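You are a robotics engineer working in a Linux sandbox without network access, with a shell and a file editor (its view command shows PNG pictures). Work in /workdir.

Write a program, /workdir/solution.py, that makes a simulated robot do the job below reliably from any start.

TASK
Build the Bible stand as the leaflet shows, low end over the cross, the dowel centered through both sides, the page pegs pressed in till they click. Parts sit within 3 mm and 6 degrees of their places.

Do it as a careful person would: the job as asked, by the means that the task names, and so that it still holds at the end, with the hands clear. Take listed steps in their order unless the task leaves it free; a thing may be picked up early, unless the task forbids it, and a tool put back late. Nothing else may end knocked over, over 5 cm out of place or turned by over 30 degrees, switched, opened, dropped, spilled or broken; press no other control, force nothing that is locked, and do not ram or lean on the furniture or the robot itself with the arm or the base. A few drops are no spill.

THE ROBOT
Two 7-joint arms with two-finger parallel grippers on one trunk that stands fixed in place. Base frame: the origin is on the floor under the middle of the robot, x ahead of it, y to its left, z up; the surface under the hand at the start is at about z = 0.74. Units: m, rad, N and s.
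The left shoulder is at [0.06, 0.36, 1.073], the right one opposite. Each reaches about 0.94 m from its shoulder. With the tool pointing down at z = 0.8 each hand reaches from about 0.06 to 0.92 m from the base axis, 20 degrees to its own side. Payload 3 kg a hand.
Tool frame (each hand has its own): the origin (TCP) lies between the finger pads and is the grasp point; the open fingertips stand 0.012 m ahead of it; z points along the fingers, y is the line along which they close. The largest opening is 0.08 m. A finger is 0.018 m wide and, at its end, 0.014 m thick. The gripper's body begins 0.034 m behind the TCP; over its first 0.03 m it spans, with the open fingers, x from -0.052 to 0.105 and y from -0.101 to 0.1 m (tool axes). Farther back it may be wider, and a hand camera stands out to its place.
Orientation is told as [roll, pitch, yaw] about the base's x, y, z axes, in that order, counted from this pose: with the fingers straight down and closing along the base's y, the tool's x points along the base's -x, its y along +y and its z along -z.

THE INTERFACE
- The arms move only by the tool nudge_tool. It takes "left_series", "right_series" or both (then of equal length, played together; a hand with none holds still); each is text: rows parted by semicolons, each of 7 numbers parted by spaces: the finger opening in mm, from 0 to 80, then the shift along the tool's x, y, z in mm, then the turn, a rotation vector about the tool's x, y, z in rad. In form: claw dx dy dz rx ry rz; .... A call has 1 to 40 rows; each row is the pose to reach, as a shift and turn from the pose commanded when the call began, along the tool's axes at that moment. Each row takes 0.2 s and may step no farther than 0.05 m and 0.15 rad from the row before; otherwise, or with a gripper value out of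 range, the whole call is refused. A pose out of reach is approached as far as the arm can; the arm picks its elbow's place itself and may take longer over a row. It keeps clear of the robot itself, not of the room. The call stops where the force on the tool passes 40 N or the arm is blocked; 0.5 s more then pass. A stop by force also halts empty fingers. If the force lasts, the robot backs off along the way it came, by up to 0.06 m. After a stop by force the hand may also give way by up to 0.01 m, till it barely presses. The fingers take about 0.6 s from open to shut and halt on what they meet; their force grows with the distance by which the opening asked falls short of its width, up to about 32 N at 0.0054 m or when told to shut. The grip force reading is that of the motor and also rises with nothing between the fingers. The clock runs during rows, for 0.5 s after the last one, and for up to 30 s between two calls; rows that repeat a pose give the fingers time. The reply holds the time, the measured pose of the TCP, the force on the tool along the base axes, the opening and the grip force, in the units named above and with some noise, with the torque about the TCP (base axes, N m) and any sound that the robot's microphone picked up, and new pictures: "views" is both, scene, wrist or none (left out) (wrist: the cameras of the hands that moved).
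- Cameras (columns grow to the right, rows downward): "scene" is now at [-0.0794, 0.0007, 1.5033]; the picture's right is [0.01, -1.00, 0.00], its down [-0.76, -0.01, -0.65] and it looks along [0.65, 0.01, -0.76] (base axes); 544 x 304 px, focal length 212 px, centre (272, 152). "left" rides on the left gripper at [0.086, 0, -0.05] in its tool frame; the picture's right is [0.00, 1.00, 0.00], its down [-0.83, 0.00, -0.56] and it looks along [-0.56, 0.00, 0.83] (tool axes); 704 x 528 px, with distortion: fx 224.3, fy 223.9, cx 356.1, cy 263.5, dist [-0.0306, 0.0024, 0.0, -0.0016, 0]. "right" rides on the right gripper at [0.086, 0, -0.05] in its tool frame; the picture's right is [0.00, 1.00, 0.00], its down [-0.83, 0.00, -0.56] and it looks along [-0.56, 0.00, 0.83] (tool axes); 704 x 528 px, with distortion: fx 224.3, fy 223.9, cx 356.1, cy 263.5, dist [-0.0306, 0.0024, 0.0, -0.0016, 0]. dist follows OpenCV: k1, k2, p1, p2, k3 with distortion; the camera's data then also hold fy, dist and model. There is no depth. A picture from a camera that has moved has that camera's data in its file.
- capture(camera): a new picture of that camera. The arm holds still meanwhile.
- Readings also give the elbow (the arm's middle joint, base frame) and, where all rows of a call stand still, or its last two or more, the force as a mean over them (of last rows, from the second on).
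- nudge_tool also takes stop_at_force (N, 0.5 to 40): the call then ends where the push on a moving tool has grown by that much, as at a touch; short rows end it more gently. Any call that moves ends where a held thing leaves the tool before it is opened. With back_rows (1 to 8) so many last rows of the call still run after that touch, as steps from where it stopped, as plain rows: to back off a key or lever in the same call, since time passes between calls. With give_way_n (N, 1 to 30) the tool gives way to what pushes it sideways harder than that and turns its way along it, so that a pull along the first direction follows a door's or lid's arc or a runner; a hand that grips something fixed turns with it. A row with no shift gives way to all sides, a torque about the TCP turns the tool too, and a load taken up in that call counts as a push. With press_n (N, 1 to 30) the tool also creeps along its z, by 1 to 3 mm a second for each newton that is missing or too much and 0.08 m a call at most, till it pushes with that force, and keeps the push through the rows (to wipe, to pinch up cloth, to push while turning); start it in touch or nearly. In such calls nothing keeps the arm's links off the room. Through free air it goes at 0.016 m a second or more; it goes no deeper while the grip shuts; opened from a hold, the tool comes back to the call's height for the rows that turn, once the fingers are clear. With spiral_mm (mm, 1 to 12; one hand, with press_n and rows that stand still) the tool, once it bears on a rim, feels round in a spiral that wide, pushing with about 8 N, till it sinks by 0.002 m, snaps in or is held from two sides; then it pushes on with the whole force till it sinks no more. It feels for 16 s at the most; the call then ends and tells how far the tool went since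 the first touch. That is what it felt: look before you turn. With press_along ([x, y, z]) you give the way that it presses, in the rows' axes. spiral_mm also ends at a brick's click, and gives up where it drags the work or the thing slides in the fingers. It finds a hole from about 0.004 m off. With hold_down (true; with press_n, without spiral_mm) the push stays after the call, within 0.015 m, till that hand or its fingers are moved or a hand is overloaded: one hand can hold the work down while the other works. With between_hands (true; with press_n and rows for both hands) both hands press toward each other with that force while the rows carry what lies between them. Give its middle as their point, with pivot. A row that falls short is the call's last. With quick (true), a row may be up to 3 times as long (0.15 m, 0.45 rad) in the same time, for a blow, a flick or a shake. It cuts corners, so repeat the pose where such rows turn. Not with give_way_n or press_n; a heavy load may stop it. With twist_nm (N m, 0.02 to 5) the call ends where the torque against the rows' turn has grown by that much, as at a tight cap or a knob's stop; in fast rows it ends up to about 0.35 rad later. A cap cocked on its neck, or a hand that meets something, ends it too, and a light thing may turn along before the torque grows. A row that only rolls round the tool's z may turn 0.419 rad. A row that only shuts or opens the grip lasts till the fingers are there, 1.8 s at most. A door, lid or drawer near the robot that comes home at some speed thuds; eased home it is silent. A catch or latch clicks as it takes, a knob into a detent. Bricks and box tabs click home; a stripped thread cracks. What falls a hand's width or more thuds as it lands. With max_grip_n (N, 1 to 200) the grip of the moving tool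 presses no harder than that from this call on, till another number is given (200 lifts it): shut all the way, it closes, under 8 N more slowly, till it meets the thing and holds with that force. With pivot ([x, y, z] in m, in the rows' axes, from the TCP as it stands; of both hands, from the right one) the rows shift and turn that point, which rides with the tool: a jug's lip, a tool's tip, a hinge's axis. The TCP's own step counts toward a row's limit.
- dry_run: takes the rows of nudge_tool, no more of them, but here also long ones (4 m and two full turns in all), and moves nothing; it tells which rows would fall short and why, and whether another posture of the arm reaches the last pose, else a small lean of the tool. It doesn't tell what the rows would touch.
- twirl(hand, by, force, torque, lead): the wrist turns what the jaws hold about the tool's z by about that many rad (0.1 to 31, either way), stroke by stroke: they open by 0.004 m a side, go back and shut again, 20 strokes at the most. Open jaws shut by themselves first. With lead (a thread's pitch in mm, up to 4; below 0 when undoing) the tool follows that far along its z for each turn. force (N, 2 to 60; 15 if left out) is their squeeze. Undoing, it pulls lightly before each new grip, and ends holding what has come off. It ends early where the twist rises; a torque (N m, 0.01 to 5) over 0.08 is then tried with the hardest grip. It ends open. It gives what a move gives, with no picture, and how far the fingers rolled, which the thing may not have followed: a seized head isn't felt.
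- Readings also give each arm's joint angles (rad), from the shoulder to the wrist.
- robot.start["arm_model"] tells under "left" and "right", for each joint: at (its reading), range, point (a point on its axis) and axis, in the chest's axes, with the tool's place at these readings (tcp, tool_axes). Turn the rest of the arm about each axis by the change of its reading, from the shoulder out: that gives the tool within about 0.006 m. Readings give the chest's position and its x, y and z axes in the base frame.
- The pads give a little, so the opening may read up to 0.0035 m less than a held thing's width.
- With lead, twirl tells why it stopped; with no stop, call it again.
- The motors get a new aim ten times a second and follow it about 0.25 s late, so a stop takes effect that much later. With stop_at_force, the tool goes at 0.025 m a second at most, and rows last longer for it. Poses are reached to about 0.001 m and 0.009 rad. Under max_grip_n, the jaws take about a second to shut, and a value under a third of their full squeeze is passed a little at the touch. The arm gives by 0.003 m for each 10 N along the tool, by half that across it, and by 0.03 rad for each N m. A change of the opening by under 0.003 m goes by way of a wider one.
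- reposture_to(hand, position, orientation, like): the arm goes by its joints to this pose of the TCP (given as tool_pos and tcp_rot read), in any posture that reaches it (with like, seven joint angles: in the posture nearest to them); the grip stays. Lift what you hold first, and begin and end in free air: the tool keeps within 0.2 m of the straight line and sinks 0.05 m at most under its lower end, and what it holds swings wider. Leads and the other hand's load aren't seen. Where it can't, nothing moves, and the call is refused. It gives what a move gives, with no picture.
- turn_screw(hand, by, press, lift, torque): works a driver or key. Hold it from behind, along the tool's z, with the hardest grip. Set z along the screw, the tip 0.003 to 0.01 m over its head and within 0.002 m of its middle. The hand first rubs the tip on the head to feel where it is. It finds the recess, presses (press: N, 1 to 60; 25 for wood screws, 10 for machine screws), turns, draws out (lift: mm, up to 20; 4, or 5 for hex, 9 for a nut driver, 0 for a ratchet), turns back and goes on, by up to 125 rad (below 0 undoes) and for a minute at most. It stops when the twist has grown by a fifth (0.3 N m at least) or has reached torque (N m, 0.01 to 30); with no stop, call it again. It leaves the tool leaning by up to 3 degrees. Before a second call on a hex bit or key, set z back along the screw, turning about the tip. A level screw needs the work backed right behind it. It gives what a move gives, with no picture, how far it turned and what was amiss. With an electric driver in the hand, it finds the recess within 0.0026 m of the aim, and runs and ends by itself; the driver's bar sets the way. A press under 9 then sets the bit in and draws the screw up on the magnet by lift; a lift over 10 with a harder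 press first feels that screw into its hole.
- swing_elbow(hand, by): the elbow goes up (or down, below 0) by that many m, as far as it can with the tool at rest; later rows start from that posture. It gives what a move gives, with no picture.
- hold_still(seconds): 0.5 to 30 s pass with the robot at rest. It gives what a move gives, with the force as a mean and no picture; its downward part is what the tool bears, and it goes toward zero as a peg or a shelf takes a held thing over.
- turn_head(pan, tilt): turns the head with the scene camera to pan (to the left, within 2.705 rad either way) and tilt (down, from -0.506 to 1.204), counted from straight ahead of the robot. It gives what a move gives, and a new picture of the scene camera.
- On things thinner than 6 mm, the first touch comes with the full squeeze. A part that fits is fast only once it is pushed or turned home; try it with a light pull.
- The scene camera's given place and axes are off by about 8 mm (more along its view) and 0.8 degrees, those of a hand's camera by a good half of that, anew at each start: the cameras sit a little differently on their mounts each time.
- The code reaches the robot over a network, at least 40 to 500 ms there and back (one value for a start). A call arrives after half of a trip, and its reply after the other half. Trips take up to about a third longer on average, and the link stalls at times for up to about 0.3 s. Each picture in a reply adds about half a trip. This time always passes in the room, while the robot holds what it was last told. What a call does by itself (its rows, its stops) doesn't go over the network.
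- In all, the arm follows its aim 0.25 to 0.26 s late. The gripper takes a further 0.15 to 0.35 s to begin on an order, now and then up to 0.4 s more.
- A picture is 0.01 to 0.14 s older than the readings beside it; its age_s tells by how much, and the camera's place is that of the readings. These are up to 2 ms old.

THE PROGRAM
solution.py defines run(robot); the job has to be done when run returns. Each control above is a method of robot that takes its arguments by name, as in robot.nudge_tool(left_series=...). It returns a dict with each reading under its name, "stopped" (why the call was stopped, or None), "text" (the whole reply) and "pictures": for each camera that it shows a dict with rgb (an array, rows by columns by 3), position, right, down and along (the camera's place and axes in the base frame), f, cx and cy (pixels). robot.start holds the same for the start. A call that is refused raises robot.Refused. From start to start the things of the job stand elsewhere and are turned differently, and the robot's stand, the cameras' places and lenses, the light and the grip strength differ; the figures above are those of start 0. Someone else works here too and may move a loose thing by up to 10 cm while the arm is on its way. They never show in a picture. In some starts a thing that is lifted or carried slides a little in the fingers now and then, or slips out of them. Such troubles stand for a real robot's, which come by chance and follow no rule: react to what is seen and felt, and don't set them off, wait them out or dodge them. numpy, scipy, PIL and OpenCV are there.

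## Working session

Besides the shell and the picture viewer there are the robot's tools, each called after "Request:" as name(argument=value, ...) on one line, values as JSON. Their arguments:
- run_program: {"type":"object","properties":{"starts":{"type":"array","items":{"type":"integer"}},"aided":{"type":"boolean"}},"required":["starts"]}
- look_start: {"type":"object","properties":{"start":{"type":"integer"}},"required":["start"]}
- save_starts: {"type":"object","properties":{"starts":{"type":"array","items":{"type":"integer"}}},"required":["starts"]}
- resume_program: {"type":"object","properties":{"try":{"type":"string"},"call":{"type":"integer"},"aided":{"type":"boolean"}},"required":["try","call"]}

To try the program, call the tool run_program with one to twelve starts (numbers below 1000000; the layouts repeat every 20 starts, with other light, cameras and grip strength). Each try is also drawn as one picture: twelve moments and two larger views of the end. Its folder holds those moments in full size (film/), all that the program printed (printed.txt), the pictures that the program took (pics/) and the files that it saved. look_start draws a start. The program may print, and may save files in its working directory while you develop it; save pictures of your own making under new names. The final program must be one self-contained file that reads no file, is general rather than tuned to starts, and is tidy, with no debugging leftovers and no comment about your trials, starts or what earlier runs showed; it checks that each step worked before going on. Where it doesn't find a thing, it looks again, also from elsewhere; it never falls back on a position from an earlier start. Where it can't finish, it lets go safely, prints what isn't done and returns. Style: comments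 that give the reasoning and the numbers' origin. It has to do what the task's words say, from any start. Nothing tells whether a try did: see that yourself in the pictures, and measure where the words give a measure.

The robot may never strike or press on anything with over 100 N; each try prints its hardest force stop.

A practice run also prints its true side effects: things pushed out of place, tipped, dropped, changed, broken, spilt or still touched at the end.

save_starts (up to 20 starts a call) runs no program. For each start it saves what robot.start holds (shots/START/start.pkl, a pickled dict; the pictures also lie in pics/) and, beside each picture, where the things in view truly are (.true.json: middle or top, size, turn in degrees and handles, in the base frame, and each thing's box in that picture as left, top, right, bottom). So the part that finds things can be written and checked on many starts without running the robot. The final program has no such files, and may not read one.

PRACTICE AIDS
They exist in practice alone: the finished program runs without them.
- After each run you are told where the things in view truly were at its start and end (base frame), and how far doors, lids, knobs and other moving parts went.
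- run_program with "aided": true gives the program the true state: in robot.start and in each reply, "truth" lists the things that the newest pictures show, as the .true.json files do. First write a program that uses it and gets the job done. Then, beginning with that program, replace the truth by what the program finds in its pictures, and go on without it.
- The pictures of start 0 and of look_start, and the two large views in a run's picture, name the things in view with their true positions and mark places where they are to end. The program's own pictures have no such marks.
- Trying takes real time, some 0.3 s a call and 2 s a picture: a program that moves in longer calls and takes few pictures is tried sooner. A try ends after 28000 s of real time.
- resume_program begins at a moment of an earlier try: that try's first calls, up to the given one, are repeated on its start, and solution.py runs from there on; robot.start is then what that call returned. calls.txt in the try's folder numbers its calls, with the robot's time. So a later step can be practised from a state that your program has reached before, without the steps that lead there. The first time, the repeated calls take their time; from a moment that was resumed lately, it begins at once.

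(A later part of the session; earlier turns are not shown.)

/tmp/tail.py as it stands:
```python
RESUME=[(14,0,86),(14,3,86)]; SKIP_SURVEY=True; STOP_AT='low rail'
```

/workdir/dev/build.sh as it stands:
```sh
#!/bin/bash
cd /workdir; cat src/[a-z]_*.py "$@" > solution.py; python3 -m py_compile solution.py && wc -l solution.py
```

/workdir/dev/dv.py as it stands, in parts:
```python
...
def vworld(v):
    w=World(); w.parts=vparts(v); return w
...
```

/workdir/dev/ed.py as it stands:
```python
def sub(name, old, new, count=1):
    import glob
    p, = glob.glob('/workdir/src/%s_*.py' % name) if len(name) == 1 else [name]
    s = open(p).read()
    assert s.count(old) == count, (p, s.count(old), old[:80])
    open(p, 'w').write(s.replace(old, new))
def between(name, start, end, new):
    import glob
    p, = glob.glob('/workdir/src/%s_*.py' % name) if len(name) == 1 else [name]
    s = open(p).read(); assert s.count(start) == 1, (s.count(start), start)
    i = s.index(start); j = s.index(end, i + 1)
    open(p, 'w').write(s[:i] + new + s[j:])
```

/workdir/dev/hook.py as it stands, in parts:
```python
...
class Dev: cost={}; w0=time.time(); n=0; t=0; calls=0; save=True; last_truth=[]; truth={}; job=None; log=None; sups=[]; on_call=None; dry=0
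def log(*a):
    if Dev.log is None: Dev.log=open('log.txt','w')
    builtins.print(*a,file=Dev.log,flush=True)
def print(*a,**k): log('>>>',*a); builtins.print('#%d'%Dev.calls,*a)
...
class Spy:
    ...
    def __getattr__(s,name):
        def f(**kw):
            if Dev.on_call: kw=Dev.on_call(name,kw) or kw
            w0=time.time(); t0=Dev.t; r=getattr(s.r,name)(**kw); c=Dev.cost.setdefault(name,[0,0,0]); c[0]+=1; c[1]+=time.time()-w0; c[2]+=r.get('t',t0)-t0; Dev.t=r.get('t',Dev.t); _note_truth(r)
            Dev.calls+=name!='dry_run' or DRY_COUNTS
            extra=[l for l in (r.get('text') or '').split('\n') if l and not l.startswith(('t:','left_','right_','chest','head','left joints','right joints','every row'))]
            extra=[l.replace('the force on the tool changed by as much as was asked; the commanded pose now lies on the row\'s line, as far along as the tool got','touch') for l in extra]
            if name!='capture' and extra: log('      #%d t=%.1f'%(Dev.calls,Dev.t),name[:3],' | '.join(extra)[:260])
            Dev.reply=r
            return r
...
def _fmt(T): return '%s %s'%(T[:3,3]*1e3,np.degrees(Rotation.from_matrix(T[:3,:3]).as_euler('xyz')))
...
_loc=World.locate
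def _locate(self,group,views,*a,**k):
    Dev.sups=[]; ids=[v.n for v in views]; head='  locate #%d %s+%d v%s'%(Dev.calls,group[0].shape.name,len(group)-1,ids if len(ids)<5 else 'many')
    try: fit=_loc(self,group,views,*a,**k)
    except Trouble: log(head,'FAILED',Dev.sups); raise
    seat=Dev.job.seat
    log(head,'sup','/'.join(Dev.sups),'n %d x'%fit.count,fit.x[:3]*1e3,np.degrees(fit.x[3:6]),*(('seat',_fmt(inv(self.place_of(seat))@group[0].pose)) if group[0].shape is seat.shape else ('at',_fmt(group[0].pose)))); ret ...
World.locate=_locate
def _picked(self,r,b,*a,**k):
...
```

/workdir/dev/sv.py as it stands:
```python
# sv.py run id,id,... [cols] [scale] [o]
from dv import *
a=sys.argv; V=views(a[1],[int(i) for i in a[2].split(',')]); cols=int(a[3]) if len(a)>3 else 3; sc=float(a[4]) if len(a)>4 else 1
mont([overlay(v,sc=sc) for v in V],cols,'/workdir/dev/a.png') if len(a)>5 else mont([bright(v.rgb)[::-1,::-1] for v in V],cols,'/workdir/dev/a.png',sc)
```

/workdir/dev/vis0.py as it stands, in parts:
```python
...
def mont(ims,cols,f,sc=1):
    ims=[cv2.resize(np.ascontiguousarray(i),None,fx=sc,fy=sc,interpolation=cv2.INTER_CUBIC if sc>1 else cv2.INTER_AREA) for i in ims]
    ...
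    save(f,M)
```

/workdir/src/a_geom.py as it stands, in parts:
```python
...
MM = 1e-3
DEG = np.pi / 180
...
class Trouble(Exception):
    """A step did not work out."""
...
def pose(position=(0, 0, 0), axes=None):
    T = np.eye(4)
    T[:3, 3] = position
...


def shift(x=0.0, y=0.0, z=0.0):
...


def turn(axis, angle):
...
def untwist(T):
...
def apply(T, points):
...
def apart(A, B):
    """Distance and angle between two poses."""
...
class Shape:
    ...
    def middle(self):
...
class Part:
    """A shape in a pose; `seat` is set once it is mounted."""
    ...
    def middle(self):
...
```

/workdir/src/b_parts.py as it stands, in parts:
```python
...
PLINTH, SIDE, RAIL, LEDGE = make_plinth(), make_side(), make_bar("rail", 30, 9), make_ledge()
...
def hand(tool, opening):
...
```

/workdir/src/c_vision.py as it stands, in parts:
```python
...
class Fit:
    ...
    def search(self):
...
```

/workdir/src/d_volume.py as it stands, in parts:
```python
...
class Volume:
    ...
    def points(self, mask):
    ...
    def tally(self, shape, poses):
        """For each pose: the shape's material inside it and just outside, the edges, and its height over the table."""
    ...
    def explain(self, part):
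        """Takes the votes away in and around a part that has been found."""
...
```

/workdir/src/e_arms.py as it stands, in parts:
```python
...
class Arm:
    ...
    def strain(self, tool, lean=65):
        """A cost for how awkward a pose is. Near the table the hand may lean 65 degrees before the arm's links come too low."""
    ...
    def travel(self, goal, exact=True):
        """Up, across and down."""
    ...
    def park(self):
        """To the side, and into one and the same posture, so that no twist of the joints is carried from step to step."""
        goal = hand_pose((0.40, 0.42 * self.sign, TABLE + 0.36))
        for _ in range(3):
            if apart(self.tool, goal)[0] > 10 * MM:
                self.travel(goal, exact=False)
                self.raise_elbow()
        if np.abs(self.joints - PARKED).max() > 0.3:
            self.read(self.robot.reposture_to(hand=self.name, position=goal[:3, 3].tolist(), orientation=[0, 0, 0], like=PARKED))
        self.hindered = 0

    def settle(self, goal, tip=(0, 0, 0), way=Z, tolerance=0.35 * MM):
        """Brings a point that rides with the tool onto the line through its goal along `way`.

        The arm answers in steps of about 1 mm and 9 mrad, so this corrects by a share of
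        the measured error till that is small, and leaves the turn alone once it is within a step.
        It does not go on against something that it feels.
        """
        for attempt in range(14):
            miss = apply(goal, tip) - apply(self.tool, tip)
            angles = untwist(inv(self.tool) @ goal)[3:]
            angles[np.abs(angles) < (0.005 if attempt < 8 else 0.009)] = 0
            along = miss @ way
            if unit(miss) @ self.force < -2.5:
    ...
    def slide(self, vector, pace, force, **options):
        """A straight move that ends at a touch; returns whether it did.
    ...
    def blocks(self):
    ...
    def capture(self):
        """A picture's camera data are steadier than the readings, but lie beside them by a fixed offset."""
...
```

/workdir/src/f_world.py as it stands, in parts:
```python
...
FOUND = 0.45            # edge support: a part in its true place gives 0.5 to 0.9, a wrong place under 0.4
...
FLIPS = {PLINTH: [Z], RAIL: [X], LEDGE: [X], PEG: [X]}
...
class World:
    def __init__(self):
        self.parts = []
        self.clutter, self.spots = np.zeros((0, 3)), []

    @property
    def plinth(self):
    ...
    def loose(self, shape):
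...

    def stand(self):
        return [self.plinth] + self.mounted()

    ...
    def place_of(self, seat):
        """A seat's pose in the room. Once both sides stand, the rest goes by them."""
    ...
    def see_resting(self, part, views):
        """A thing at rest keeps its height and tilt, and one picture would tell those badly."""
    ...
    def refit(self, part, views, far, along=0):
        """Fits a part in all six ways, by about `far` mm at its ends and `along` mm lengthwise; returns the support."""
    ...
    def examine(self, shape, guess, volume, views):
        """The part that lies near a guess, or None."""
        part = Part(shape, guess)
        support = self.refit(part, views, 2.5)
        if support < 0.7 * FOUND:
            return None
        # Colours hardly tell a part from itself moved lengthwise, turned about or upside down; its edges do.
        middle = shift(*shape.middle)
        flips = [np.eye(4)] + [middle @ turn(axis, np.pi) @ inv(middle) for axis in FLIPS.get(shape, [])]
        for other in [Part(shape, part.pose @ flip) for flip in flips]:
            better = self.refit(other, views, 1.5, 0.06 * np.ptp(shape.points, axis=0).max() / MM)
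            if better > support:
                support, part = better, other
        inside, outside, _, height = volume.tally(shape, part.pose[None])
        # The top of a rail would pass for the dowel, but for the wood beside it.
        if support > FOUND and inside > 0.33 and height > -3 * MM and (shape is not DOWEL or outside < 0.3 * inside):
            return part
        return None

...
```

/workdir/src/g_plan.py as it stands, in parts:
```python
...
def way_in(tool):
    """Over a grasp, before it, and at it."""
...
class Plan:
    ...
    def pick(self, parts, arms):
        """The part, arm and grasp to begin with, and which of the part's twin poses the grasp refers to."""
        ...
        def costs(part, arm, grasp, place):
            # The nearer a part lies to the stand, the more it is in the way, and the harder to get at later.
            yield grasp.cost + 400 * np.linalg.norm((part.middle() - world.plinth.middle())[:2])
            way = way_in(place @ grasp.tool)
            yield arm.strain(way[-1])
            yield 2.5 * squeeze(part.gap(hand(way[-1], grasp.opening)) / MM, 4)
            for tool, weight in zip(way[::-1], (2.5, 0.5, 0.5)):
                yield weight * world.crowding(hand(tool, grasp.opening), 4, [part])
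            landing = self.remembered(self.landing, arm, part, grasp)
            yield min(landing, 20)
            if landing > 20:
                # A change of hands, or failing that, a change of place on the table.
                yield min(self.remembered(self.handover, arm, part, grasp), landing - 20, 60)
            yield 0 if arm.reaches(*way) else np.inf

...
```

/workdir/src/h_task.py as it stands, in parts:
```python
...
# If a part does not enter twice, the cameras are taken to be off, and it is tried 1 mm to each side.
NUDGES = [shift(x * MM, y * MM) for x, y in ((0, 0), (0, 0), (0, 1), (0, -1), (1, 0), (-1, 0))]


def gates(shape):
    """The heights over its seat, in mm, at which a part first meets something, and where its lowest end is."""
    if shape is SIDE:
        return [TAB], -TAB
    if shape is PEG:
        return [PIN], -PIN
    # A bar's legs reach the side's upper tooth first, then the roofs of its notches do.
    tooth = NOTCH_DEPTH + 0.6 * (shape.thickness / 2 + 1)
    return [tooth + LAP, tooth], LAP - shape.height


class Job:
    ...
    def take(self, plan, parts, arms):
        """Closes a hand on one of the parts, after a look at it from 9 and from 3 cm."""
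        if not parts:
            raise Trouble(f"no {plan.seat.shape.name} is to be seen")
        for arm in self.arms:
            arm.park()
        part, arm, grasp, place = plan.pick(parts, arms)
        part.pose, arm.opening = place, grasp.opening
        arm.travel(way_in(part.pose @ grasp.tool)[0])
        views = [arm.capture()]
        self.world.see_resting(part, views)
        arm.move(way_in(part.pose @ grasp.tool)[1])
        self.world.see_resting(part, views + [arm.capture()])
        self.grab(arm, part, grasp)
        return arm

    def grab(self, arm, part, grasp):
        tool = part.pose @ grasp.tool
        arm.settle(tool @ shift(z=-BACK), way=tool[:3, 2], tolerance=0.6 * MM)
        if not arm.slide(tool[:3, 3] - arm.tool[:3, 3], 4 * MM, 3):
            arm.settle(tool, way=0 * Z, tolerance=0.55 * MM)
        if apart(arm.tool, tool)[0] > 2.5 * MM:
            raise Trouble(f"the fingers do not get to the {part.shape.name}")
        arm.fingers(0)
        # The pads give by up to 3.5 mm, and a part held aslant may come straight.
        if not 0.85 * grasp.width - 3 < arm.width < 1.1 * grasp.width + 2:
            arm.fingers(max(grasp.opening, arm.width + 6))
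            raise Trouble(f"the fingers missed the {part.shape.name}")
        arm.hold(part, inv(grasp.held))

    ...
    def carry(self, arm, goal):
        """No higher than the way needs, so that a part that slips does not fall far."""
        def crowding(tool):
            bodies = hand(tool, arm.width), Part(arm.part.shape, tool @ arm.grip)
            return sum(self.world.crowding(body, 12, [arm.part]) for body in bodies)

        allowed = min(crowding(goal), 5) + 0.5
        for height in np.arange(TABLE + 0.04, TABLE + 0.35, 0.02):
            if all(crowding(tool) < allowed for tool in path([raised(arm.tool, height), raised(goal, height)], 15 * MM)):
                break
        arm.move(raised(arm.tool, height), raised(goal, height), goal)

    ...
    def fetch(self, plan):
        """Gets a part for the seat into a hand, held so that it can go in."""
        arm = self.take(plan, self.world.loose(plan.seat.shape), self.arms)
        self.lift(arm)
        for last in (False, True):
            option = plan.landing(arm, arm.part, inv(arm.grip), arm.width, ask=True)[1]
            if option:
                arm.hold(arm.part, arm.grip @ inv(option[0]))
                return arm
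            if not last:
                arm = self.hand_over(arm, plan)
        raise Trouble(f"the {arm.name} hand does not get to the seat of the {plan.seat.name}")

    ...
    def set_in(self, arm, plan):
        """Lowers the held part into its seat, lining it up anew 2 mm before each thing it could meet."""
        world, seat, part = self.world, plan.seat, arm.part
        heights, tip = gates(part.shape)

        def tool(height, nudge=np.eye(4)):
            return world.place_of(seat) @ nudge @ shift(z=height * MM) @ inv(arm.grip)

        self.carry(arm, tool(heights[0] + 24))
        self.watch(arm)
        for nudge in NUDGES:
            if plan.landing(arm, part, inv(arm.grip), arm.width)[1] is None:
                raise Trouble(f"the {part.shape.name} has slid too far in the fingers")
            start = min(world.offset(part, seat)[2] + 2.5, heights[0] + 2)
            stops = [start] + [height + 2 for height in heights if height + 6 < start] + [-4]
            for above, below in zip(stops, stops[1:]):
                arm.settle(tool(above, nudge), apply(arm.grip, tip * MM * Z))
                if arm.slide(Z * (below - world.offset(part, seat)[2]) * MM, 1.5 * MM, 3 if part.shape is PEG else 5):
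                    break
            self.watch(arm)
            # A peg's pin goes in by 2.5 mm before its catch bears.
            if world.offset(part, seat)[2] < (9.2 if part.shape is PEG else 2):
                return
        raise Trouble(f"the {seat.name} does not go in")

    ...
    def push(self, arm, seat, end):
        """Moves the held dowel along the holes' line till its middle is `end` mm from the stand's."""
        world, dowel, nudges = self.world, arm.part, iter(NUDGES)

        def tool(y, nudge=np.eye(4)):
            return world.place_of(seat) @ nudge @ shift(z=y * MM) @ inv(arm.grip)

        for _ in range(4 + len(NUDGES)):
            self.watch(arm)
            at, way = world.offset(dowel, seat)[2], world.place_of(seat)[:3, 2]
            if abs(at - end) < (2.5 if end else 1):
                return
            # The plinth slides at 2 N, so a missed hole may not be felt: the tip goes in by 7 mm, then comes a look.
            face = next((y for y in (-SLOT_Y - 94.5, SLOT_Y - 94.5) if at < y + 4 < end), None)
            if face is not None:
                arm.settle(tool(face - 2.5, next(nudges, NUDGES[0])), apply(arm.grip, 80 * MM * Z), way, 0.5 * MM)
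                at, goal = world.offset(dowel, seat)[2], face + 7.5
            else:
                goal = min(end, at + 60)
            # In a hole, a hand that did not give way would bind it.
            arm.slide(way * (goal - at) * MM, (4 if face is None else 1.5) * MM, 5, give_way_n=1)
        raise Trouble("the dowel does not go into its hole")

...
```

```bash
cd /workdir/dev; cat > p2.py <<'EOF'
from ed import *
sub('f','''        self.clutter, self.spots = np.zeros((0, 3)), []
''','''        self.clutter, self.spots = np.zeros((0, 3)), []
        self.tried = []         # the tool's poses for the grasps made or tried so far
''')
sub('f','''    def stand(self):''','''    def candidates(self, shape):
        """The parts to choose from for a seat. One that has fallen onto the stand must go before any other can come."""
        over = [part for part in self.loose(shape) if (np.abs(apply(inv(self.plinth.pose), part.points())[:, :2]) < 0.08).all(1).any()]
        return over or self.loose(shape)

    def stand(self):''')
sub('g','''            yield arm.strain(way[-1])
''','''            yield arm.strain(way[-1])
            # A part that is still there was not got by the grasps that were tried on it.
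            yield 10 * sum(np.less(apart(way[-1], tool), (15 * MM, 12 * DEG)).all() for tool in world.tried)
''')
between('h','''        part, arm, grasp, place = plan.pick(parts, arms)
''','''    def grab(''','''        for _ in range(3):
            part, arm, grasp, place = plan.pick(parts, arms)
            part.pose, arm.opening = place, grasp.opening
            arm.travel(way_in(part.pose @ grasp.tool)[0])
            views = [arm.capture()]
            self.world.see_resting(part, views)
            # If it lies elsewhere than was thought, the room for the hand is worked out anew.
            if np.linalg.norm(part.middle() - apply(place, part.shape.middle)) < 2 * MM:
                break
            parts, arms, grasp = [part], [arm], None
        if grasp is None:
            raise Trouble(f"the {part.shape.name} does not lie still")
        self.world.tried.append(part.pose @ grasp.tool)
        if arm.slide((way_in(part.pose @ grasp.tool)[1] - arm.tool)[:3, 3], 5 * MM, 5):
            raise Trouble(f"the hand met something on its way to the {part.shape.name}")
        self.world.see_resting(part, views + [arm.capture()])
        self.grab(arm, part, grasp)
        return arm

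''')
sub('h','''        """No higher than the way needs, so that a part that slips does not fall far."""
        def crowding(tool):
            bodies = hand(tool, arm.width), Part(arm.part.shape, tool @ arm.grip)
''','''        """High enough even if the part slides down in the fingers, and no higher, so that it would not fall far."""
        def crowding(tool):
            bodies = [hand(tool, arm.width)] + [Part(arm.part.shape, shift(z=-down) @ tool @ arm.grip) for down in (0, SLIDE)]
''')
sub('h','''        allowed = min(crowding(goal), 5) + 0.5
''','''        allowed = min(crowding(shift(z=SLIDE) @ goal), 5) + 0.5
''')
sub('h','''self.carry(arm, tool(heights[0] + 24))''','''self.carry(arm, tool(heights[0] + 10 + SLIDE / MM))''')
sub('h','''NUDGES = [''','''NUDGES = [''')
sub('h','''

def gates(shape):''','''
SLIDE = 0.02            # a part that slides farther than this in the 18 mm pads is out of them


def gates(shape):''')
sub('h','''self.take(plan, self.world.loose(plan.seat.shape), self.arms)''','''self.take(plan, self.world.candidates(plan.seat.shape), self.arms)''')
sub('h','''        for _ in range(4 + len(NUDGES)):''','''        for _ in range(6 + len(NUDGES)):''')
EOF
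python3 p2.py; sed -i 's/\r//' ../src/*.py; grep -n "SLIDE" -B2 -A2 ../src/h_task.py | head -30
python3 - <<'EOF'
from ed import *
between('/workdir/dev/hook.py','def _locate(','World.locate=_locate','''def _locate(self,group,views,frame,*a,**k):
    Dev.sups=[]; ids=[v.n for v in views]; head='  locate #%d %s+%d v%s'%(Dev.calls,group[0].shape.name,len(group)-1,ids if len(ids)<5 else 'many'); T0=group[0].pose
    try: _loc(self,group,views,frame,*a,**k)
    except Trouble: log(head,'FAILED',Dev.sups); raise
    seat=Dev.job.seat; x=untwist(inv(frame)@group[0].pose@inv(T0)@frame)
    log(head,'sup','/'.join(Dev.sups),'x',x[:3]*1e3,np.degrees(x[3:6]),*(('seat',_fmt(inv(self.place_of(seat))@group[0].pose)) if group[0].shape is seat.shape else ('at',_fmt(group[0].pose))))
''')
sub('/workdir/dev/hook.py',"""            if name!='capture' and extra: log(""","""            extra=[l for l in extra if not l.startswith('stops so far')]
            if name in('swing_elbow','reposture_to'): extra=[kw['hand']]+extra
            if any('out of reach' in l for l in extra) or name in('swing_elbow','reposture_to'): extra+=[h[0]+str(np.array(r[h+'_joint angles'])) for h in ('left','right')]
            if name!='capture' and extra: log(""")
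sub('/workdir/dev/hook.py',"""' | '.join(extra)[:260])""","""' | '.join(l[:150] for l in extra))""")
EOF
```

```text
14-NUDGES = [shift(x * MM, y * MM) for x, y in ((0, 0), (0, 0), (0, 1), (0, -1), (1, 0), (-1, 0))]
15-
16:SLIDE = 0.02            # a part that slides farther than this in the 18 mm pads is out of them
17-
18-
--
143-        """High enough even if the part slides down in the fingers, and no higher, so that it would not fall far."""
144-        def crowding(tool):
145:            bodies = [hand(tool, arm.width)] + [Part(arm.part.shape, shift(z=-down) @ tool @ arm.grip) for down in (0, SLIDE)]
146-            return sum(self.world.crowding(body, 12, [arm.part]) for body in bodies)
147-
148:        allowed = min(crowding(shift(z=SLIDE) @ goal), 5) + 0.5
149-        for height in np.arange(TABLE + 0.04, TABLE + 0.35, 0.02):
150-            if all(crowding(tool) < allowed for tool in path([raised(arm.tool, height), raised(goal, height)], 15 * MM)):
--
226-            return world.place_of(seat) @ nudge @ shift(z=height * MM) @ inv(arm.grip)
227-
228:        self.carry(arm, tool(heights[0] + 10 + SLIDE / MM))
229-        self.watch(arm)
230-        for nudge in NUDGES:
```

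```bash
cd /workdir/dev; python3 sv.py /workdir/runs/019_start12 113,114,115,116,127,128 3 0.7
```

```text
(no output)
```

View /workdir/dev/a.png

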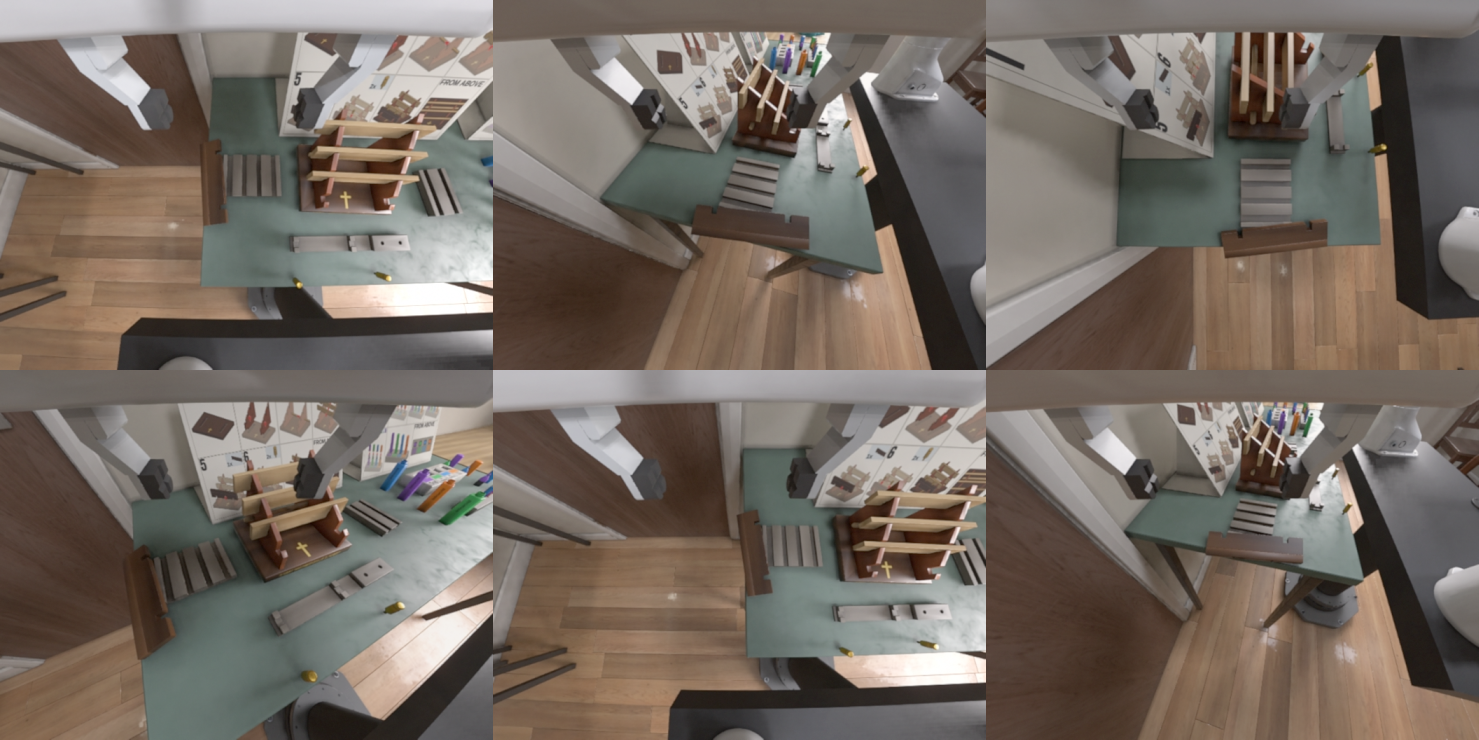

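```bash
cd /workdir/dev; cat > t28.py <<'EOF'
from dv import *
import time
run='/workdir/runs/019_start12'
V=views(run,range(113,127)); w=vworld(V[0]); w.parts=[p for p in w.parts if p.shape is not LEDGE]
print([ (t['name'],t.get('centre'),t.get('tilt'),t.get('turn')) for t in V[0].d['truth'] if 'ledge' in t['name']])
t=time.time(); vol=Volume(V,w.blocks(None)[:-1]); print(time.time()-t)
for p in w.parts: vol.explain(p)
v=vol.votes['dark'].astype(np.float32)
c=np.rint((np.array([.477,.323,.752])-vol.CORNER)/vol.CELL).astype(int); print(c)
ims=[]
for k in (0,2,4,6,8):
    im=np.clip(v[c[0]-50:c[0]+50,c[1]-40:c[1]+40,k],-.3,1); ims.append(cv2.resize(np.dstack([np.uint8((im+.3)/1.3*255)]*3),None,fx=3,fy=3,interpolation=0)[::-1,::-1])
im=vol.heights[c[0]-50:c[0]+50,c[1]-40:c[1]+40]; ims.append(cv2.resize(np.dstack([np.uint8(np.clip(im*10.,0,255))]*3),None,fx=3,fy=3,interpolation=0)[::-1,::-1])
mont(ims,6,'/workdir/dev/a.png')
rnd=np.random.default_rng(0)
for lean in (False,True):
  for g in vol.search(LEDGE,rnd,[],lean)[:5]:
    p=Part(LEDGE,g); print(lean,p.middle()*1e3,np.degrees(Rotation.from_matrix(g[:3,:3]).as_euler('xyz')),np.array(vol.tally(LEDGE,g[None])).ravel(),'sup',w.refit(p,V,2.5),p.middle()*1e3,np.array(vol.tally(LEDGE,p.pose[None])).ravel())
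EOF
python3 t28.py
```

```text
[('book ledge', [0.477, 0.323, 0.752], 107, None)]
9.206700325012207
[ 89 308   4]
False [478.48 323.55 745.98] [  90.      0.   -175.42] [ 0.59  0.08  0.43 -0.  ] sup 0.43780290561855867 [478.24 322.29 746.1 ] [ 0.55  0.1   0.4  -0.01]
False [515.22 325.66 747.39] [  90.      0.   -173.83] [0.52 0.11 0.34 0.  ] sup 0.3408942898102269 [514.05 326.68 744.59] [ 0.41  0.12  0.31 -0.01]
False [446.9  324.88 746.75] [90.    0.   -0.37] [0.51 0.1  0.3  0.  ] sup 0.29061133114204274 [445.01 320.22 745.32] [ 0.46  0.13  0.3  -0.  ]
False [521.37 342.17 765.04] [   0.      0.   -178.93] [ 0.61  0.2   0.22 -0.  ] sup 0.13925528345261307 [520.13 340.61 762.86] [ 0.58  0.22  0.14 -0.  ]
False [476.64 334.79 765.77] [180.     0.     6.86] [ 0.63  0.26  0.21 -0.  ] sup 0.13812657566228426 [475.34 334.84 763.06] [ 0.53  0.25  0.12 -0.01]
True [478.81 321.31 752.44] [-106.2     1.97    6.17] [ 0.68  0.22  0.44 -0.  ] sup 0.6225316115037461 [477.7  322.74 751.65] [ 0.64  0.25  0.44 -0.01]
True [478.94 318.37 768.54] [-55.72   0.31   6.95] [0.64 0.28 0.32 0.01] sup 0.34266863834663575 [478.97 318.82 768.23] [0.61 0.32 0.35 0.  ]
True [501.33 323.   752.47] [-105.22   -2.92    1.64] [ 0.64  0.23  0.28 -0.  ] sup 0.2817693059089763 [497.82 324.36 750.97] [ 0.57  0.29  0.3  -0.  ]
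True [449.95 319.96 751.02] [74.6   2.94  5.98] [ 0.56  0.16  0.33 -0.01] sup 0.38945762537500833 [448.98 319.43 752.52] [ 0.57  0.24  0.34 -0.01]
True [518.9  331.13 748.65] [  92.42    1.53 -171.23] [ 0.53  0.1   0.3  -0.  ] sup 0.34491153606984104 [520.92 327.51 744.4 ] [ 0.36  0.12  0.32 -0.01]
```

View /workdir/dev/a.png

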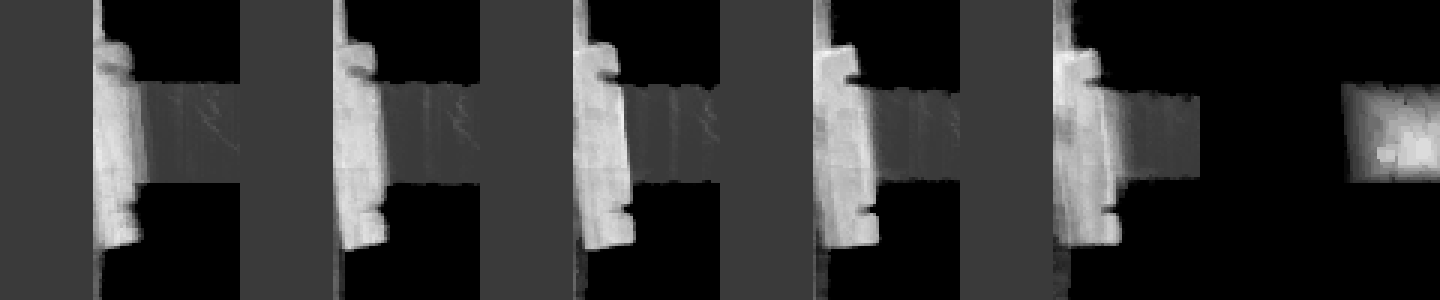

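```bash
cd /workdir/dev; cat > p3.py <<'EOF'
from ed import *
between('f','''        # Colours hardly tell a part''','''        inside, outside, _, height''','''        # Colours hardly tell a part from itself tipped, moved lengthwise, turned about or upside down; its edges do.
        middle, length = shift(*shape.middle), np.ptp(shape.points, axis=0).max() / MM
        flips = [middle @ turn(axis, np.pi) @ inv(middle) for axis in FLIPS.get(shape, [])]
        for flip, far in [(np.eye(4), 1.5)] + [(flip, 1.5) for flip in flips] + [(np.eye(4), 5)]:
            other = Part(shape, part.pose @ flip)
            better = self.refit(other, views, far, 0.06 * length) if far < 5 or support < 1.3 * FOUND else 0
            if better > support:
                support, part = better, other
''')
sub('f','''        # The top of a rail would pass for the dowel, but for the wood beside it.
        if support > FOUND and inside > 0.33 and height > -3 * MM and''','''        # An end may hang over the table's edge. The top of a rail would pass for the dowel, but for the wood beside it.
        if support > FOUND and inside > 0.33 and height > -0.1 * length * MM and''')
sub('h','''(0, -1), (1, 0), (-1, 0))]

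SLIDE''','''(0, -1), (1, 0), (-1, 0))]
SLIDE''')
EOF
python3 p3.py; cd ..; grep "==" runs/019_start12/log.txt; grep "==" runs/019_start8/log.txt;  grep "==" runs/019_start14/log.txt | tail -12
echo "RESUME=[(19,12,356)]" > /tmp/tail.py; dev/build.sh dev/hook.py /tmp/tail.py
```

```text
== survey  (call 2, t=5) wall 3 cpu 1
== right side  (call 32, t=56) wall 223 cpu 36
== left side  (call 60, t=127) wall 313 cpu 38
== survey  (call 89, t=188) wall 394 cpu 41
== left side  (call 119, t=236) wall 498 cpu 70
== dowel  (call 148, t=307) wall 569 cpu 73
== low rail  (call 252, t=498) wall 862 cpu 108
== middle rail  (call 281, t=554) wall 947 cpu 114
== top rail  (call 308, t=612) wall 1067 cpu 128
== ledge  (call 340, t=698) wall 1326 cpu 188
== survey  (call 356, t=728) wall 1356 cpu 189
== ledge  (call 446, t=934) wall 1921 cpu 390
== survey  (call 446, t=934) wall 1921 cpu 390
== ledge  (call 536, t=1170) wall 2385 cpu 570
== survey  (call 536, t=1170) wall 2385 cpu 570
== ledge  (call 626, t=1405) wall 2820 cpu 781
== survey  (call 626, t=1405) wall 2820 cpu 781
== ledge  (call 716, t=1641) wall 3222 cpu 941
== survey  (call 2, t=5) wall 3 cpu 1
== right side  (call 32, t=58) wall 219 cpu 35
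== survey  (call 47, t=114) wall 265 cpu 36
== right side  (call 77, t=165) wall 380 cpu 67
== survey  (call 105, t=247) wall 470 cpu 71
== right side  (call 195, t=415) wall 1104 cpu 294
== survey  (call 219, t=469) wall 1164 cpu 301
== right side  (call 309, t=637) wall 1789 cpu 507
== survey  (call 331, t=691) wall 1834 cpu 514
== right side  (call 421, t=859) wall 2221 cpu 690
== top rail  (call 253, t=506) wall 893 cpu 129
== ledge  (call 279, t=568) wall 992 cpu 142
== right peg  (call 317, t=631) wall 1098 cpu 147
== left peg  (call 345, t=684) wall 1189 cpu 152
== survey  (call 365, t=739) wall 1258 cpu 155
== left peg  (call 395, t=775) wall 1334 cpu 176
== survey  (call 397, t=799) wall 1347 cpu 176
== left peg  (call 427, t=834) wall 1433 cpu 196
== survey  (call 429, t=856) wall 1444 cpu 196
== left peg  (call 459, t=891) wall 1573 cpu 221
== survey  (call 469, t=931) wall 1605 cpu 221
== left peg  (call 499, t=966) wall 1709 cpu 251
1849 solution.py
```

Request:
resume_program(try="runs/019_start12", call=356, aided=true)

```text
start 12: the program ran to its end; ended at 1450 s after 439 calls; force stops 0; side effects: none; picture: runs/020_start12/film.png
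truly, at the start (base frame, m): stand plinth middle [0.482, 0.023, 0.751], turned -93.0 degrees; sloped stand side middle [0.449, -0.19, 0.815], turned -84.0 degrees; sloped stand side middle [0.453, -0.227, 0.815], turned -84.0 degrees; notched rail middle [0.49, 0.183, 0.76], turned -1.0 degrees; notched rail middle [0.473, 0.332, 0.755], turned -4.0 degrees; notched rail middle [0.491, 0.251, 0.76], turned -1.0 degrees; book ledge middle [0.492, 0.285, 0.772], turned -1.0 degrees; long dowel middle [0.338, 0.082, 0.757], turned -90.0 degrees; bible stand leaflet middle [0.691, -0.05, 0.873], turned -90.0 degrees; rail holder middle [0.491, 0.234, 0.746], turned -1.0 degrees; side holder middle [0.451, -0.208, 0.748], turned 6.0 degrees; blue highlighter barrel middle [0.531, -0.383, 0.783], turned -87.0 degrees; door lever middle [0.822, 0.512, 1.021], turned to -0.0 degrees (shut 0.0, open 40.0); purple highlighter barrel middle [0.473, -0.383, 0.783], turned -84.0 degrees; orange highlighter barrel middle [0.415, -0.383, 0.783], turned -78.0 degrees; green highlighter barrel middle [0.357, -0.383, 0.783], turned -99.0 degrees
truly, at the end (base frame, m): stand plinth middle [0.482, 0.024, 0.751], turned -92.0 degrees; sloped stand side middle [0.479, -0.041, 0.818], turned -92.0 degrees; sloped stand side middle [0.485, 0.089, 0.818], turned -92.0 degrees; notched rail middle [0.464, 0.025, 0.815], turned -92.0 degrees; notched rail middle [0.54, 0.022, 0.861], turned -92.0 degrees; notched rail middle [0.502, 0.023, 0.838], turned -92.0 degrees; book ledge middle [0.424, 0.026, 0.803], turned -92.0 degrees; long dowel middle [0.518, 0.022, 0.795], turned -92.0 degrees; page peg middle [0.422, -0.014, 0.838], turned 153.0 degrees; page peg middle [0.426,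 0.066, 0.838], turned -51.0 degrees; orange highlighter barrel middle [0.415, -0.383, 0.783], turned -78.0 degrees; green highlighter barrel middle [0.357, -0.383, 0.783], turned -99.0 degrees; blue ink cartridge middle [0.362, -0.495, 0.782], turned -90.0 degrees; purple highlighter barrel middle [0.473, -0.383, 0.783], turned -84.0 degrees; purple ink cartridge middle [0.362, -0.537, 0.782], turned -90.0 degrees; blue highlighter barrel middle [0.531, -0.383, 0.783], turned -87.0 degrees
truly, parts that move: door lever turns from 0 (shut) to 40 (open) degrees: -0 at the start, -0 to -0 on the way, -0 at the end
#391 SURVEY ERROR 6.1
#394 At the ledge: the ledge is not where it was.
#426 SURVEY ERROR 6.0
#429 At the ledge: the ledge is not where it was.
#463 SURVEY ERROR 6.2
#466 At the ledge: the ledge is not where it was.
#498 SURVEY ERROR 6.0
#501 At the ledge: the ledge is not where it was.
#543 hand_over
#795 The stand is built.
#795 GOOD 0.1 0.1 0.6 0.2 0.4 1.0 0.8 1.3 1.3 t=1450 wall 1673 cpu 425 pics 227
```

```bash
cd /workdir; grep -v "truth err [0-2]\." runs/020_start12/log.txt | cut -c1-230 | head -120
```

```text
resumed (19, 12, 356)
      #357 t=731.0 rep right | l[-1.19 -1.01  0.8   2.57  0.66  1.44 -0.79] | r[-0.17 -0.67 -0.01  2.62 -0.    1.19 -0.17]
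      #360 t=736.4 swi left | left hand out of reach, approached as far as the arm can: row 1 | l[-0.56 -0.7   0.33  2.6   0.22  1.22 -0.37] | r[-0.17 -0.67 -0.01  2.62 -0.01  1.19 -0.17]
      #361 t=737.9 rep left | l[-0.17 -0.67 -0.    2.62 -0.    1.19 -0.17] | r[-0.17 -0.67 -0.01  2.62 -0.01  1.19 -0.17]
== survey  (call 361, t=738) wall 576 cpu 1
  review [('plinth', '0.84', True), ('side', '0.66', True), ('side', '0.65', True), ('rail', '0.82', True), ('rail', '0.79', True), ('rail', '0.78', True), ('dowel', '0.63', True)]
  find_all v113-126 12s missing {}
    ledge sup 0.46 [475.   349.11 744.41] [  93.55   -2.09 -173.18] truth err 6.1 tilt 107
>>> SURVEY ERROR 6.1
== ledge  (call 391, t=786) wall 636 cpu 24
  pick 34.5s left ledge tcp [394.11 312.69 755.66] ypr [ 6.82  2.09 -3.55] held at [-85.   -6.5 -27. ] cost 6.8 open 70 crowd 0.0
  locate #394 ledge+0 v[127] FAILED ['0.37', '0.38']
>>> At the ledge: the ledge is not where it was.
== survey  (call 396, t=825) wall 688 cpu 58
  review [('plinth', '0.85', True), ('side', '0.67', True), ('side', '0.65', True), ('rail', '0.83', True), ('rail', '0.80', True), ('rail', '0.78', True), ('dowel', '0.64', True)]
  find_all v128-141 12s missing {}
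    ledge sup 0.46 [474.78 349.16 744.41] [  93.53   -2.03 -173.23] truth err 6.0 tilt 107
>>> SURVEY ERROR 6.0
== ledge  (call 426, t=874) wall 757 cpu 82
  pick 36.0s left ledge tcp [393.84 312.82 755.58] ypr [ 6.77  2.03 -3.53] held at [-85.   -6.5 -27. ] cost 6.8 open 70 crowd 0.0
  locate #429 ledge+0 v[142] FAILED ['0.39', '0.42']
>>> At the ledge: the ledge is not where it was.
== survey  (call 431, t=912) wall 822 cpu 118
      #447 t=938.0 rep left | l[-0.17 -0.67 -0.01  2.62 -0.01  1.19 -0.17] | r[ 0.04 -0.68 -0.19  2.61 -0.13  1.21 -0.06]
      #463 t=963.4 rep right | l[-0.17 -0.67 -0.01  2.62 -0.01  1.19 -0.17] | r[-0.16 -0.66 -0.01  2.62 -0.01  1.19 -0.17]
  review [('plinth', '0.81', True), ('side', '0.67', True), ('side', '0.65', True), ('rail', '0.82', True), ('rail', '0.80', True), ('rail', '0.78', True), ('dowel', '0.63', True)]
  find_all v143-156 9s missing {}
    ledge sup 0.45 [474.97 349.11 744.34] [  93.49   -2.2  -173.17] truth err 6.2 tilt 107
>>> SURVEY ERROR 6.2
== ledge  (call 463, t=963) wall 897 cpu 136
  pick 30.7s left ledge tcp [394.1  312.69 755.73] ypr [ 6.83  2.2  -3.49] held at [-85.   -6.5 -27. ] cost 6.8 open 70 crowd 0.0
  locate #466 ledge+0 v[157] FAILED ['0.39', '0.38']
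>>> At the ledge: the ledge is not where it was.
== survey  (call 468, t=1002) wall 955 cpu 167
  review [('plinth', '0.84', True), ('side', '0.67', True), ('side', '0.64', True), ('rail', '0.82', True), ('rail', '0.79', True), ('rail', '0.76', True), ('dowel', '0.62', True)]
  find_all v158-171 10s missing {}
    ledge sup 0.45 [474.74 349.12 744.49] [  93.5    -2.1  -173.17] truth err 6.0 tilt 107
>>> SURVEY ERROR 6.0
== ledge  (call 498, t=1051) wall 1046 cpu 186
  pick 34.7s left ledge tcp [393.85 312.69 755.74] ypr [ 6.83  2.1  -3.5 ] held at [-85.   -6.5 -27. ] cost 6.8 open 70 crowd 0.0
  locate #501 ledge+0 v[172] FAILED ['0.42', '0.41']
>>> At the ledge: the ledge is not where it was.
== survey  (call 503, t=1090) wall 1100 cpu 221
  review [('plinth', '0.83', True), ('side', '0.68', True), ('side', '0.64', True), ('rail', '0.82', True), ('rail', '0.79', True), ('rail', '0.77', True), ('dowel', '0.63', True)]
  find_all v173-186 36s missing {}
== ledge  (call 533, t=1138) wall 1189 cpu 267
  pick 116.2s left ledge tcp [393.57 313.4  761.16] ypr [ 6.65  2.02 -2.1 ] held at [-85.    -6.28 -28.68] cost 11.8 open 71 crowd 0.0
  locate #536 ledge+0 v[187] sup 0.70/0.70 x [ 0.26 -0.04  0.01] [-0.    0.02  0.13] seat [-323.89   36.48  -86.39] [-107.1     2.04   99.19]
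    slide #537 left asked [ -0.41   0.09 -60.94] went [ -0.4   0.2 -62. ] stop False F [-0.31 -0.09 -0.12] w 71.5
  locate #538 ledge+0 v[187, 188] sup 0.68/0.68 x [0.04 0.03 0.  ] [-0.01 -0.02  0.  ] seat [-323.92   36.52  -86.39] [-107.12    2.02   99.19]
    settle #538 calls=0 miss [-0.02  0.07 -1.04] [ 2.98 -0.26  1.38]
    slide #539 left asked [ -0.9   -1.29 -28.92] went [ -0.5  -0.9 -29.3] stop False F [ 0.22  0.24 -0.24] w 71.5
    settle #541 calls=2 miss [ 0.2  -0.41  0.22] [ 2.98 -0.26  1.38]
    fingers #542 left 0 w 54.0 F [-0.04  0.39  0.03]
    slide #543 left asked [ 0.  0. 30.] went [-1.4  0.5 29.7] stop False F [-0.03 -0.01 -1.02] w 54.0
>>> hand_over
    carried #670 left at 0.92
  locate #673 ledge+0 v[189, 190] sup 0.74/0.74/0.74/0.74/0.74/0.31/0.28 x [ 0.65 -0.24  0.11] [-0.56  0.29 -0.43] seat [ 40.41 -20.01 147.36] [ 53.56  -0.02 133.22]
  locate #675 ledge+0 v[189, 190, 191] sup 0.71/0.70/0.70/0.70/0.27/0.21/0.23 x [0.18 0.1  0.  ] [0.16 0.   0.03] seat [ 40.25 -19.94 147.32] [ 53.72  -0.05 133.2 ]
    settle #676 calls=1 miss [ 0.27  0.02 -0.33] [0.61 0.2  3.45]
    slide #677 right asked [-16.06  18.3  -17.42] went [-16.4  17.7 -17.7] stop False F [ 0.14 -0.15  0.26] w 21.9
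    settle #680 calls=3 miss [-0.04 -0.4  -0.08] [0.61 0.2  3.45]
    fingers #681 right 0 w 11.4 F [-0.3   0.    0.25]
    fingers #682 left 64 w 64.0 F [-0.1  -0.11 -0.23]
      #685 t=1253.3 rep left | l[-0.17 -0.66 -0.01  2.61 -0.01  1.19 -0.17] | r[ 0.72  0.09 -0.21  2.33  1.    1.24 -0.81]
    carried #687 right at 0.97
  locate #690 plinth+6 v[192, 193] sup 0.68/0.68 x [-0.24  0.19  0.  ] [ 0.   -0.   -0.04] at [481.87  24.24 762.  ] [ 0.   -0.   -2.75]
  locate #690 ledge+0 v[192, 193] sup 0.68/0.68/0.65/0.63/0.62/0.43 x [ 0.62 -0.15  0.22] [-0.17  0.   -0.14] seat [ 0.97  0.65 65.62] [-0.06 -0.23 -0.04]
    settle #691 calls=1 miss [-0.24  0.24  0.22] [-1.02  4.02  0.67]
    slide #692 right asked [ -0.    -0.   -14.22] went [  0.2   0.9 -14.6] stop False F [ 0.43  0.44 -0.01] w 11.4
    settle #700 calls=8 miss [-0.44  0.14 -0.08] [-1.02  4.02  0.67]
      #701 t=1282.2 nud stopped in row 19 (right hand): touch
    slide #701 right asked [ -0.    -0.   -28.12] went [  0.6  -0.1 -24.1] stop True F [ 0.  -0.1 -0.7] w 11.4
  locate #703 plinth+6 v[194, 195] sup 0.66/0.65 x [-0.03  0.06  0.  ] [ 0.   -0.   -0.11] at [481.84  24.29 762.  ] [ 0.   -0.   -2.86]
  locate #703 ledge+0 v[194, 195] sup 0.65/0.65/0.64/0.65/0.44/0.34 x [-1.02  0.07  0.45] [ 0.18 -0.19  0.2 ] seat [-0.85  0.21 -0.39] [0.12 0.08 0.07]
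    fingers #704 right 21 w 21.7 F [-0.14  0.06 -0.01]
  locate #707 plinth+6 v[196, 197] sup 0.66/0.66 x [ 0.01  0.14 -0.  ] [ 0.   -0.    0.14] at [481.85  24.43 762.  ] [ 0.   -0.   -2.71]
  locate #707 ledge+0 v[196, 197] sup 0.71 x [-0.73  0.25 -0.36] [ 0.29  0.1  -0.04] seat [-0.73  0.25 -0.36] [ 0.29  0.1  -0.04]
== right peg  (call 707, t=1288) wall 1486 cpu 396
      #710 t=1299.1 rep right | l[-0.16 -0.67 -0.02  2.62 -0.01  1.19 -0.17] | r[-0.17 -0.67 -0.01  2.62 -0.01  1.19 -0.17]
  pick 0.1s right peg tcp [275.97 -26.52 769.83] ypr [27.05 -1.02  0.74] held at [ 0.  0. 20.] cost 0.0 open 28 crowd 0.0
  locate #713 peg+0 v[198] sup 0.76/0.76 x [-0.21 -0.1   0.  ] [0. 0. 0.] seat [-145.8   -19.64  -80.29] [ 0.74 -1.02 29.52]
    slide #714 right asked [ -1.94  -1.31 -59.67] went [ -2.2  -1.4 -58.7] stop False F [-0.06  0.05 -0.23] w 27.7
  locate #715 peg+0 v[198, 199] sup 0.69/0.69 x [0.01 0.16 0.06] [-0.01  0.   -0.  ] seat [-145.8   -19.48  -80.23] [ 0.74 -1.02 29.52]
    settle #716 calls=1 miss [-0.37 -0.15 -0.09] [ 0.78 -3.25 -2.85]
    slide #717 right asked [  0.67   0.74 -29.91] went [  1.4   0.5 -30.1] stop False F [-0.02 -0.13  0.16] w 27.7
    settle #718 calls=1 miss [-0.37 -0.24  0.11] [ 0.78 -3.25 -2.85]
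    fingers #719 right 0 w 11.0 F [-0.2  -0.14  0.18]
    slide #720 right asked [ 0.  0. 30.] went [-0.1  0.  30.2] stop False F [ 0.07 -0.09 -0.11] w 11.0
    carried #722 right at 0.90
  locate #725 plinth+7 v[200, 201] sup 0.67/0.67 x [ 0.25 -0.22 -0.  ] [ 0.  -0.  -0.1] at [482.1   24.19 762.  ] [ 0.   -0.   -2.81]
  locate #725 peg+0 v[200, 201] sup 0.66/0.67/0.48/0.38/0.66/0.65 x [ 0.39  0.26 -0.52] [-0.14 -0.58 -0.  ] seat [-0.08  0.45 40.99] [ 0.42 -0.37  0.15]
    settle #727 calls=2 miss [ 0.27 -0.07  0.09] [ 2.63  1.88 -2.65]
      #728 t=1330.1 nud stopped in row 5 (right hand): touch
    slide #728 right asked [ -0.    -0.   -16.09] went [-0.2  0.  -5. ] stop True F [ 0.5  1.1 -0.1] w 11.2
  locate #730 plinth+7 v[202, 203] sup 0.67/0.67 x [0.08 0.05 0.  ] [ 0.   -0.    0.03] at [482.18  24.24 762.  ] [ 0.   -0.   -2.78]
  locate #730 peg+0 v[202, 203] sup 0.48/0.54/0.54/0.39/0.54/0.55 x [ 0.11 -0.08 -0.53] [ 0.02 -0.65 -0.  ] seat [ 0.16 -0.1   7.62] [-0.02 -0.57  0.11]
      #731 t=1334.1 nud stopped in row 8 (right hand): touch
    slide #731 right asked [ -0.    -0.   -13.32] went [ 0.2  0.1 -3. ] stop True F [-0.5  0.3  0.4] w 11.2
      #732 t=1337.2 nud heard: snap | stopped in row 13 (right hand): touch
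    slide #732 right asked [ -0.    -0.   -12.12] went [ 0.1  0.1 -3.8] stop True F [-0.3 -0.8  1.7] w 11.2
    fingers #733 right 21 w 21.1 F [-0.22  0.18  0.15]
  locate #736 plinth+7 v[204, 205] sup 0.69/0.69 x [ 0.01 -0.24 -0.  ] [ 0.   -0.    0.02] at [482.18  24.   762.  ] [ 0.   -0.   -2.76]
  locate #736 peg+0 v[204, 205] sup 0.66 x [-0.06 -0.12  0.02] [ 0.11 -0.14  0.  ] seat [-0.06 -0.12  0.02] [ 0.11 -0.14 -0.  ]
== left peg  (call 736, t=1341) wall 1544 cpu 401
  pick 0.1s left peg tcp [267.94 147.02 769.98] ypr [-21.53   0.3    0.79] held at [ 0.  0. 20.] cost 0.0 open 28 crowd 0.0
  locate #741 peg+0 v[206] sup 0.72/0.72 x [-0.24  0.02  0.  ] [-0.  0.  0.] seat [-161.95   73.72  -80.15] [  0.78   0.3  -19.03]
    slide #742 left asked [ -0.61   1.3  -61.02] went [ -0.5   1.  -60.9] stop False F [ 0.02 -0.14 -0.38] w 27.7
  locate #743 peg+0 v[206, 207] sup 0.68/0.68 x [ 0.12 -0.13  0.05] [-0.01  0.01  0.01] seat [-161.82   73.6   -80.1 ] [  0.77   0.31 -19.02]
    settle #743 calls=0 miss [-0.02 -0.18  0.07] [ 1.51 -1.35 -2.58]
    slide #744 left asked [  0.02   0.61 -30.07] went [  0.4   0.9 -30.1] stop False F [-0.23 -0.06 -0.05] w 27.7
    settle #744 calls=0 miss [ 0.38  0.29 -0.03] [ 1.51 -1.35 -2.58]
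    fingers #745 left 0 w 10.9 F [-0.01 -0.09  0.08]
    slide #746 left asked [ 0.  0. 30.] went [-0.3 -0.3 30. ] stop False F [-0.08  0.15 -0.14] w 10.9
    carried #748 left at 0.90
  locate #751 plinth+8 v[208, 209] sup 0.65/0.65 x [-0.25 -0.04 -0.  ] [ 0.   -0.    0.09] at [481.93  23.97 762.  ] [ 0.   -0.   -2.67]
  locate #751 peg+0 v[208, 209] sup 0.54/0.59/0.39/0.31/0.54/0.55 x [-0.37  0.1  -0.13] [-0.01  1.26  0.  ] seat [ 0.32  0.62 40.01] [ 0.3   1.28 -0.39]
    settle #753 calls=2 miss [0.24 0.17 0.11] [-3.25 -1.08 -2.12]
      #754 t=1379.7 nud stopped in row 6 (left hand): touch
    slide #754 left asked [ -0.    -0.   -16.11] went [-0.3 -0.3 -5.4] stop True F [-0.3 -1.  -0.5] w 10.9
```

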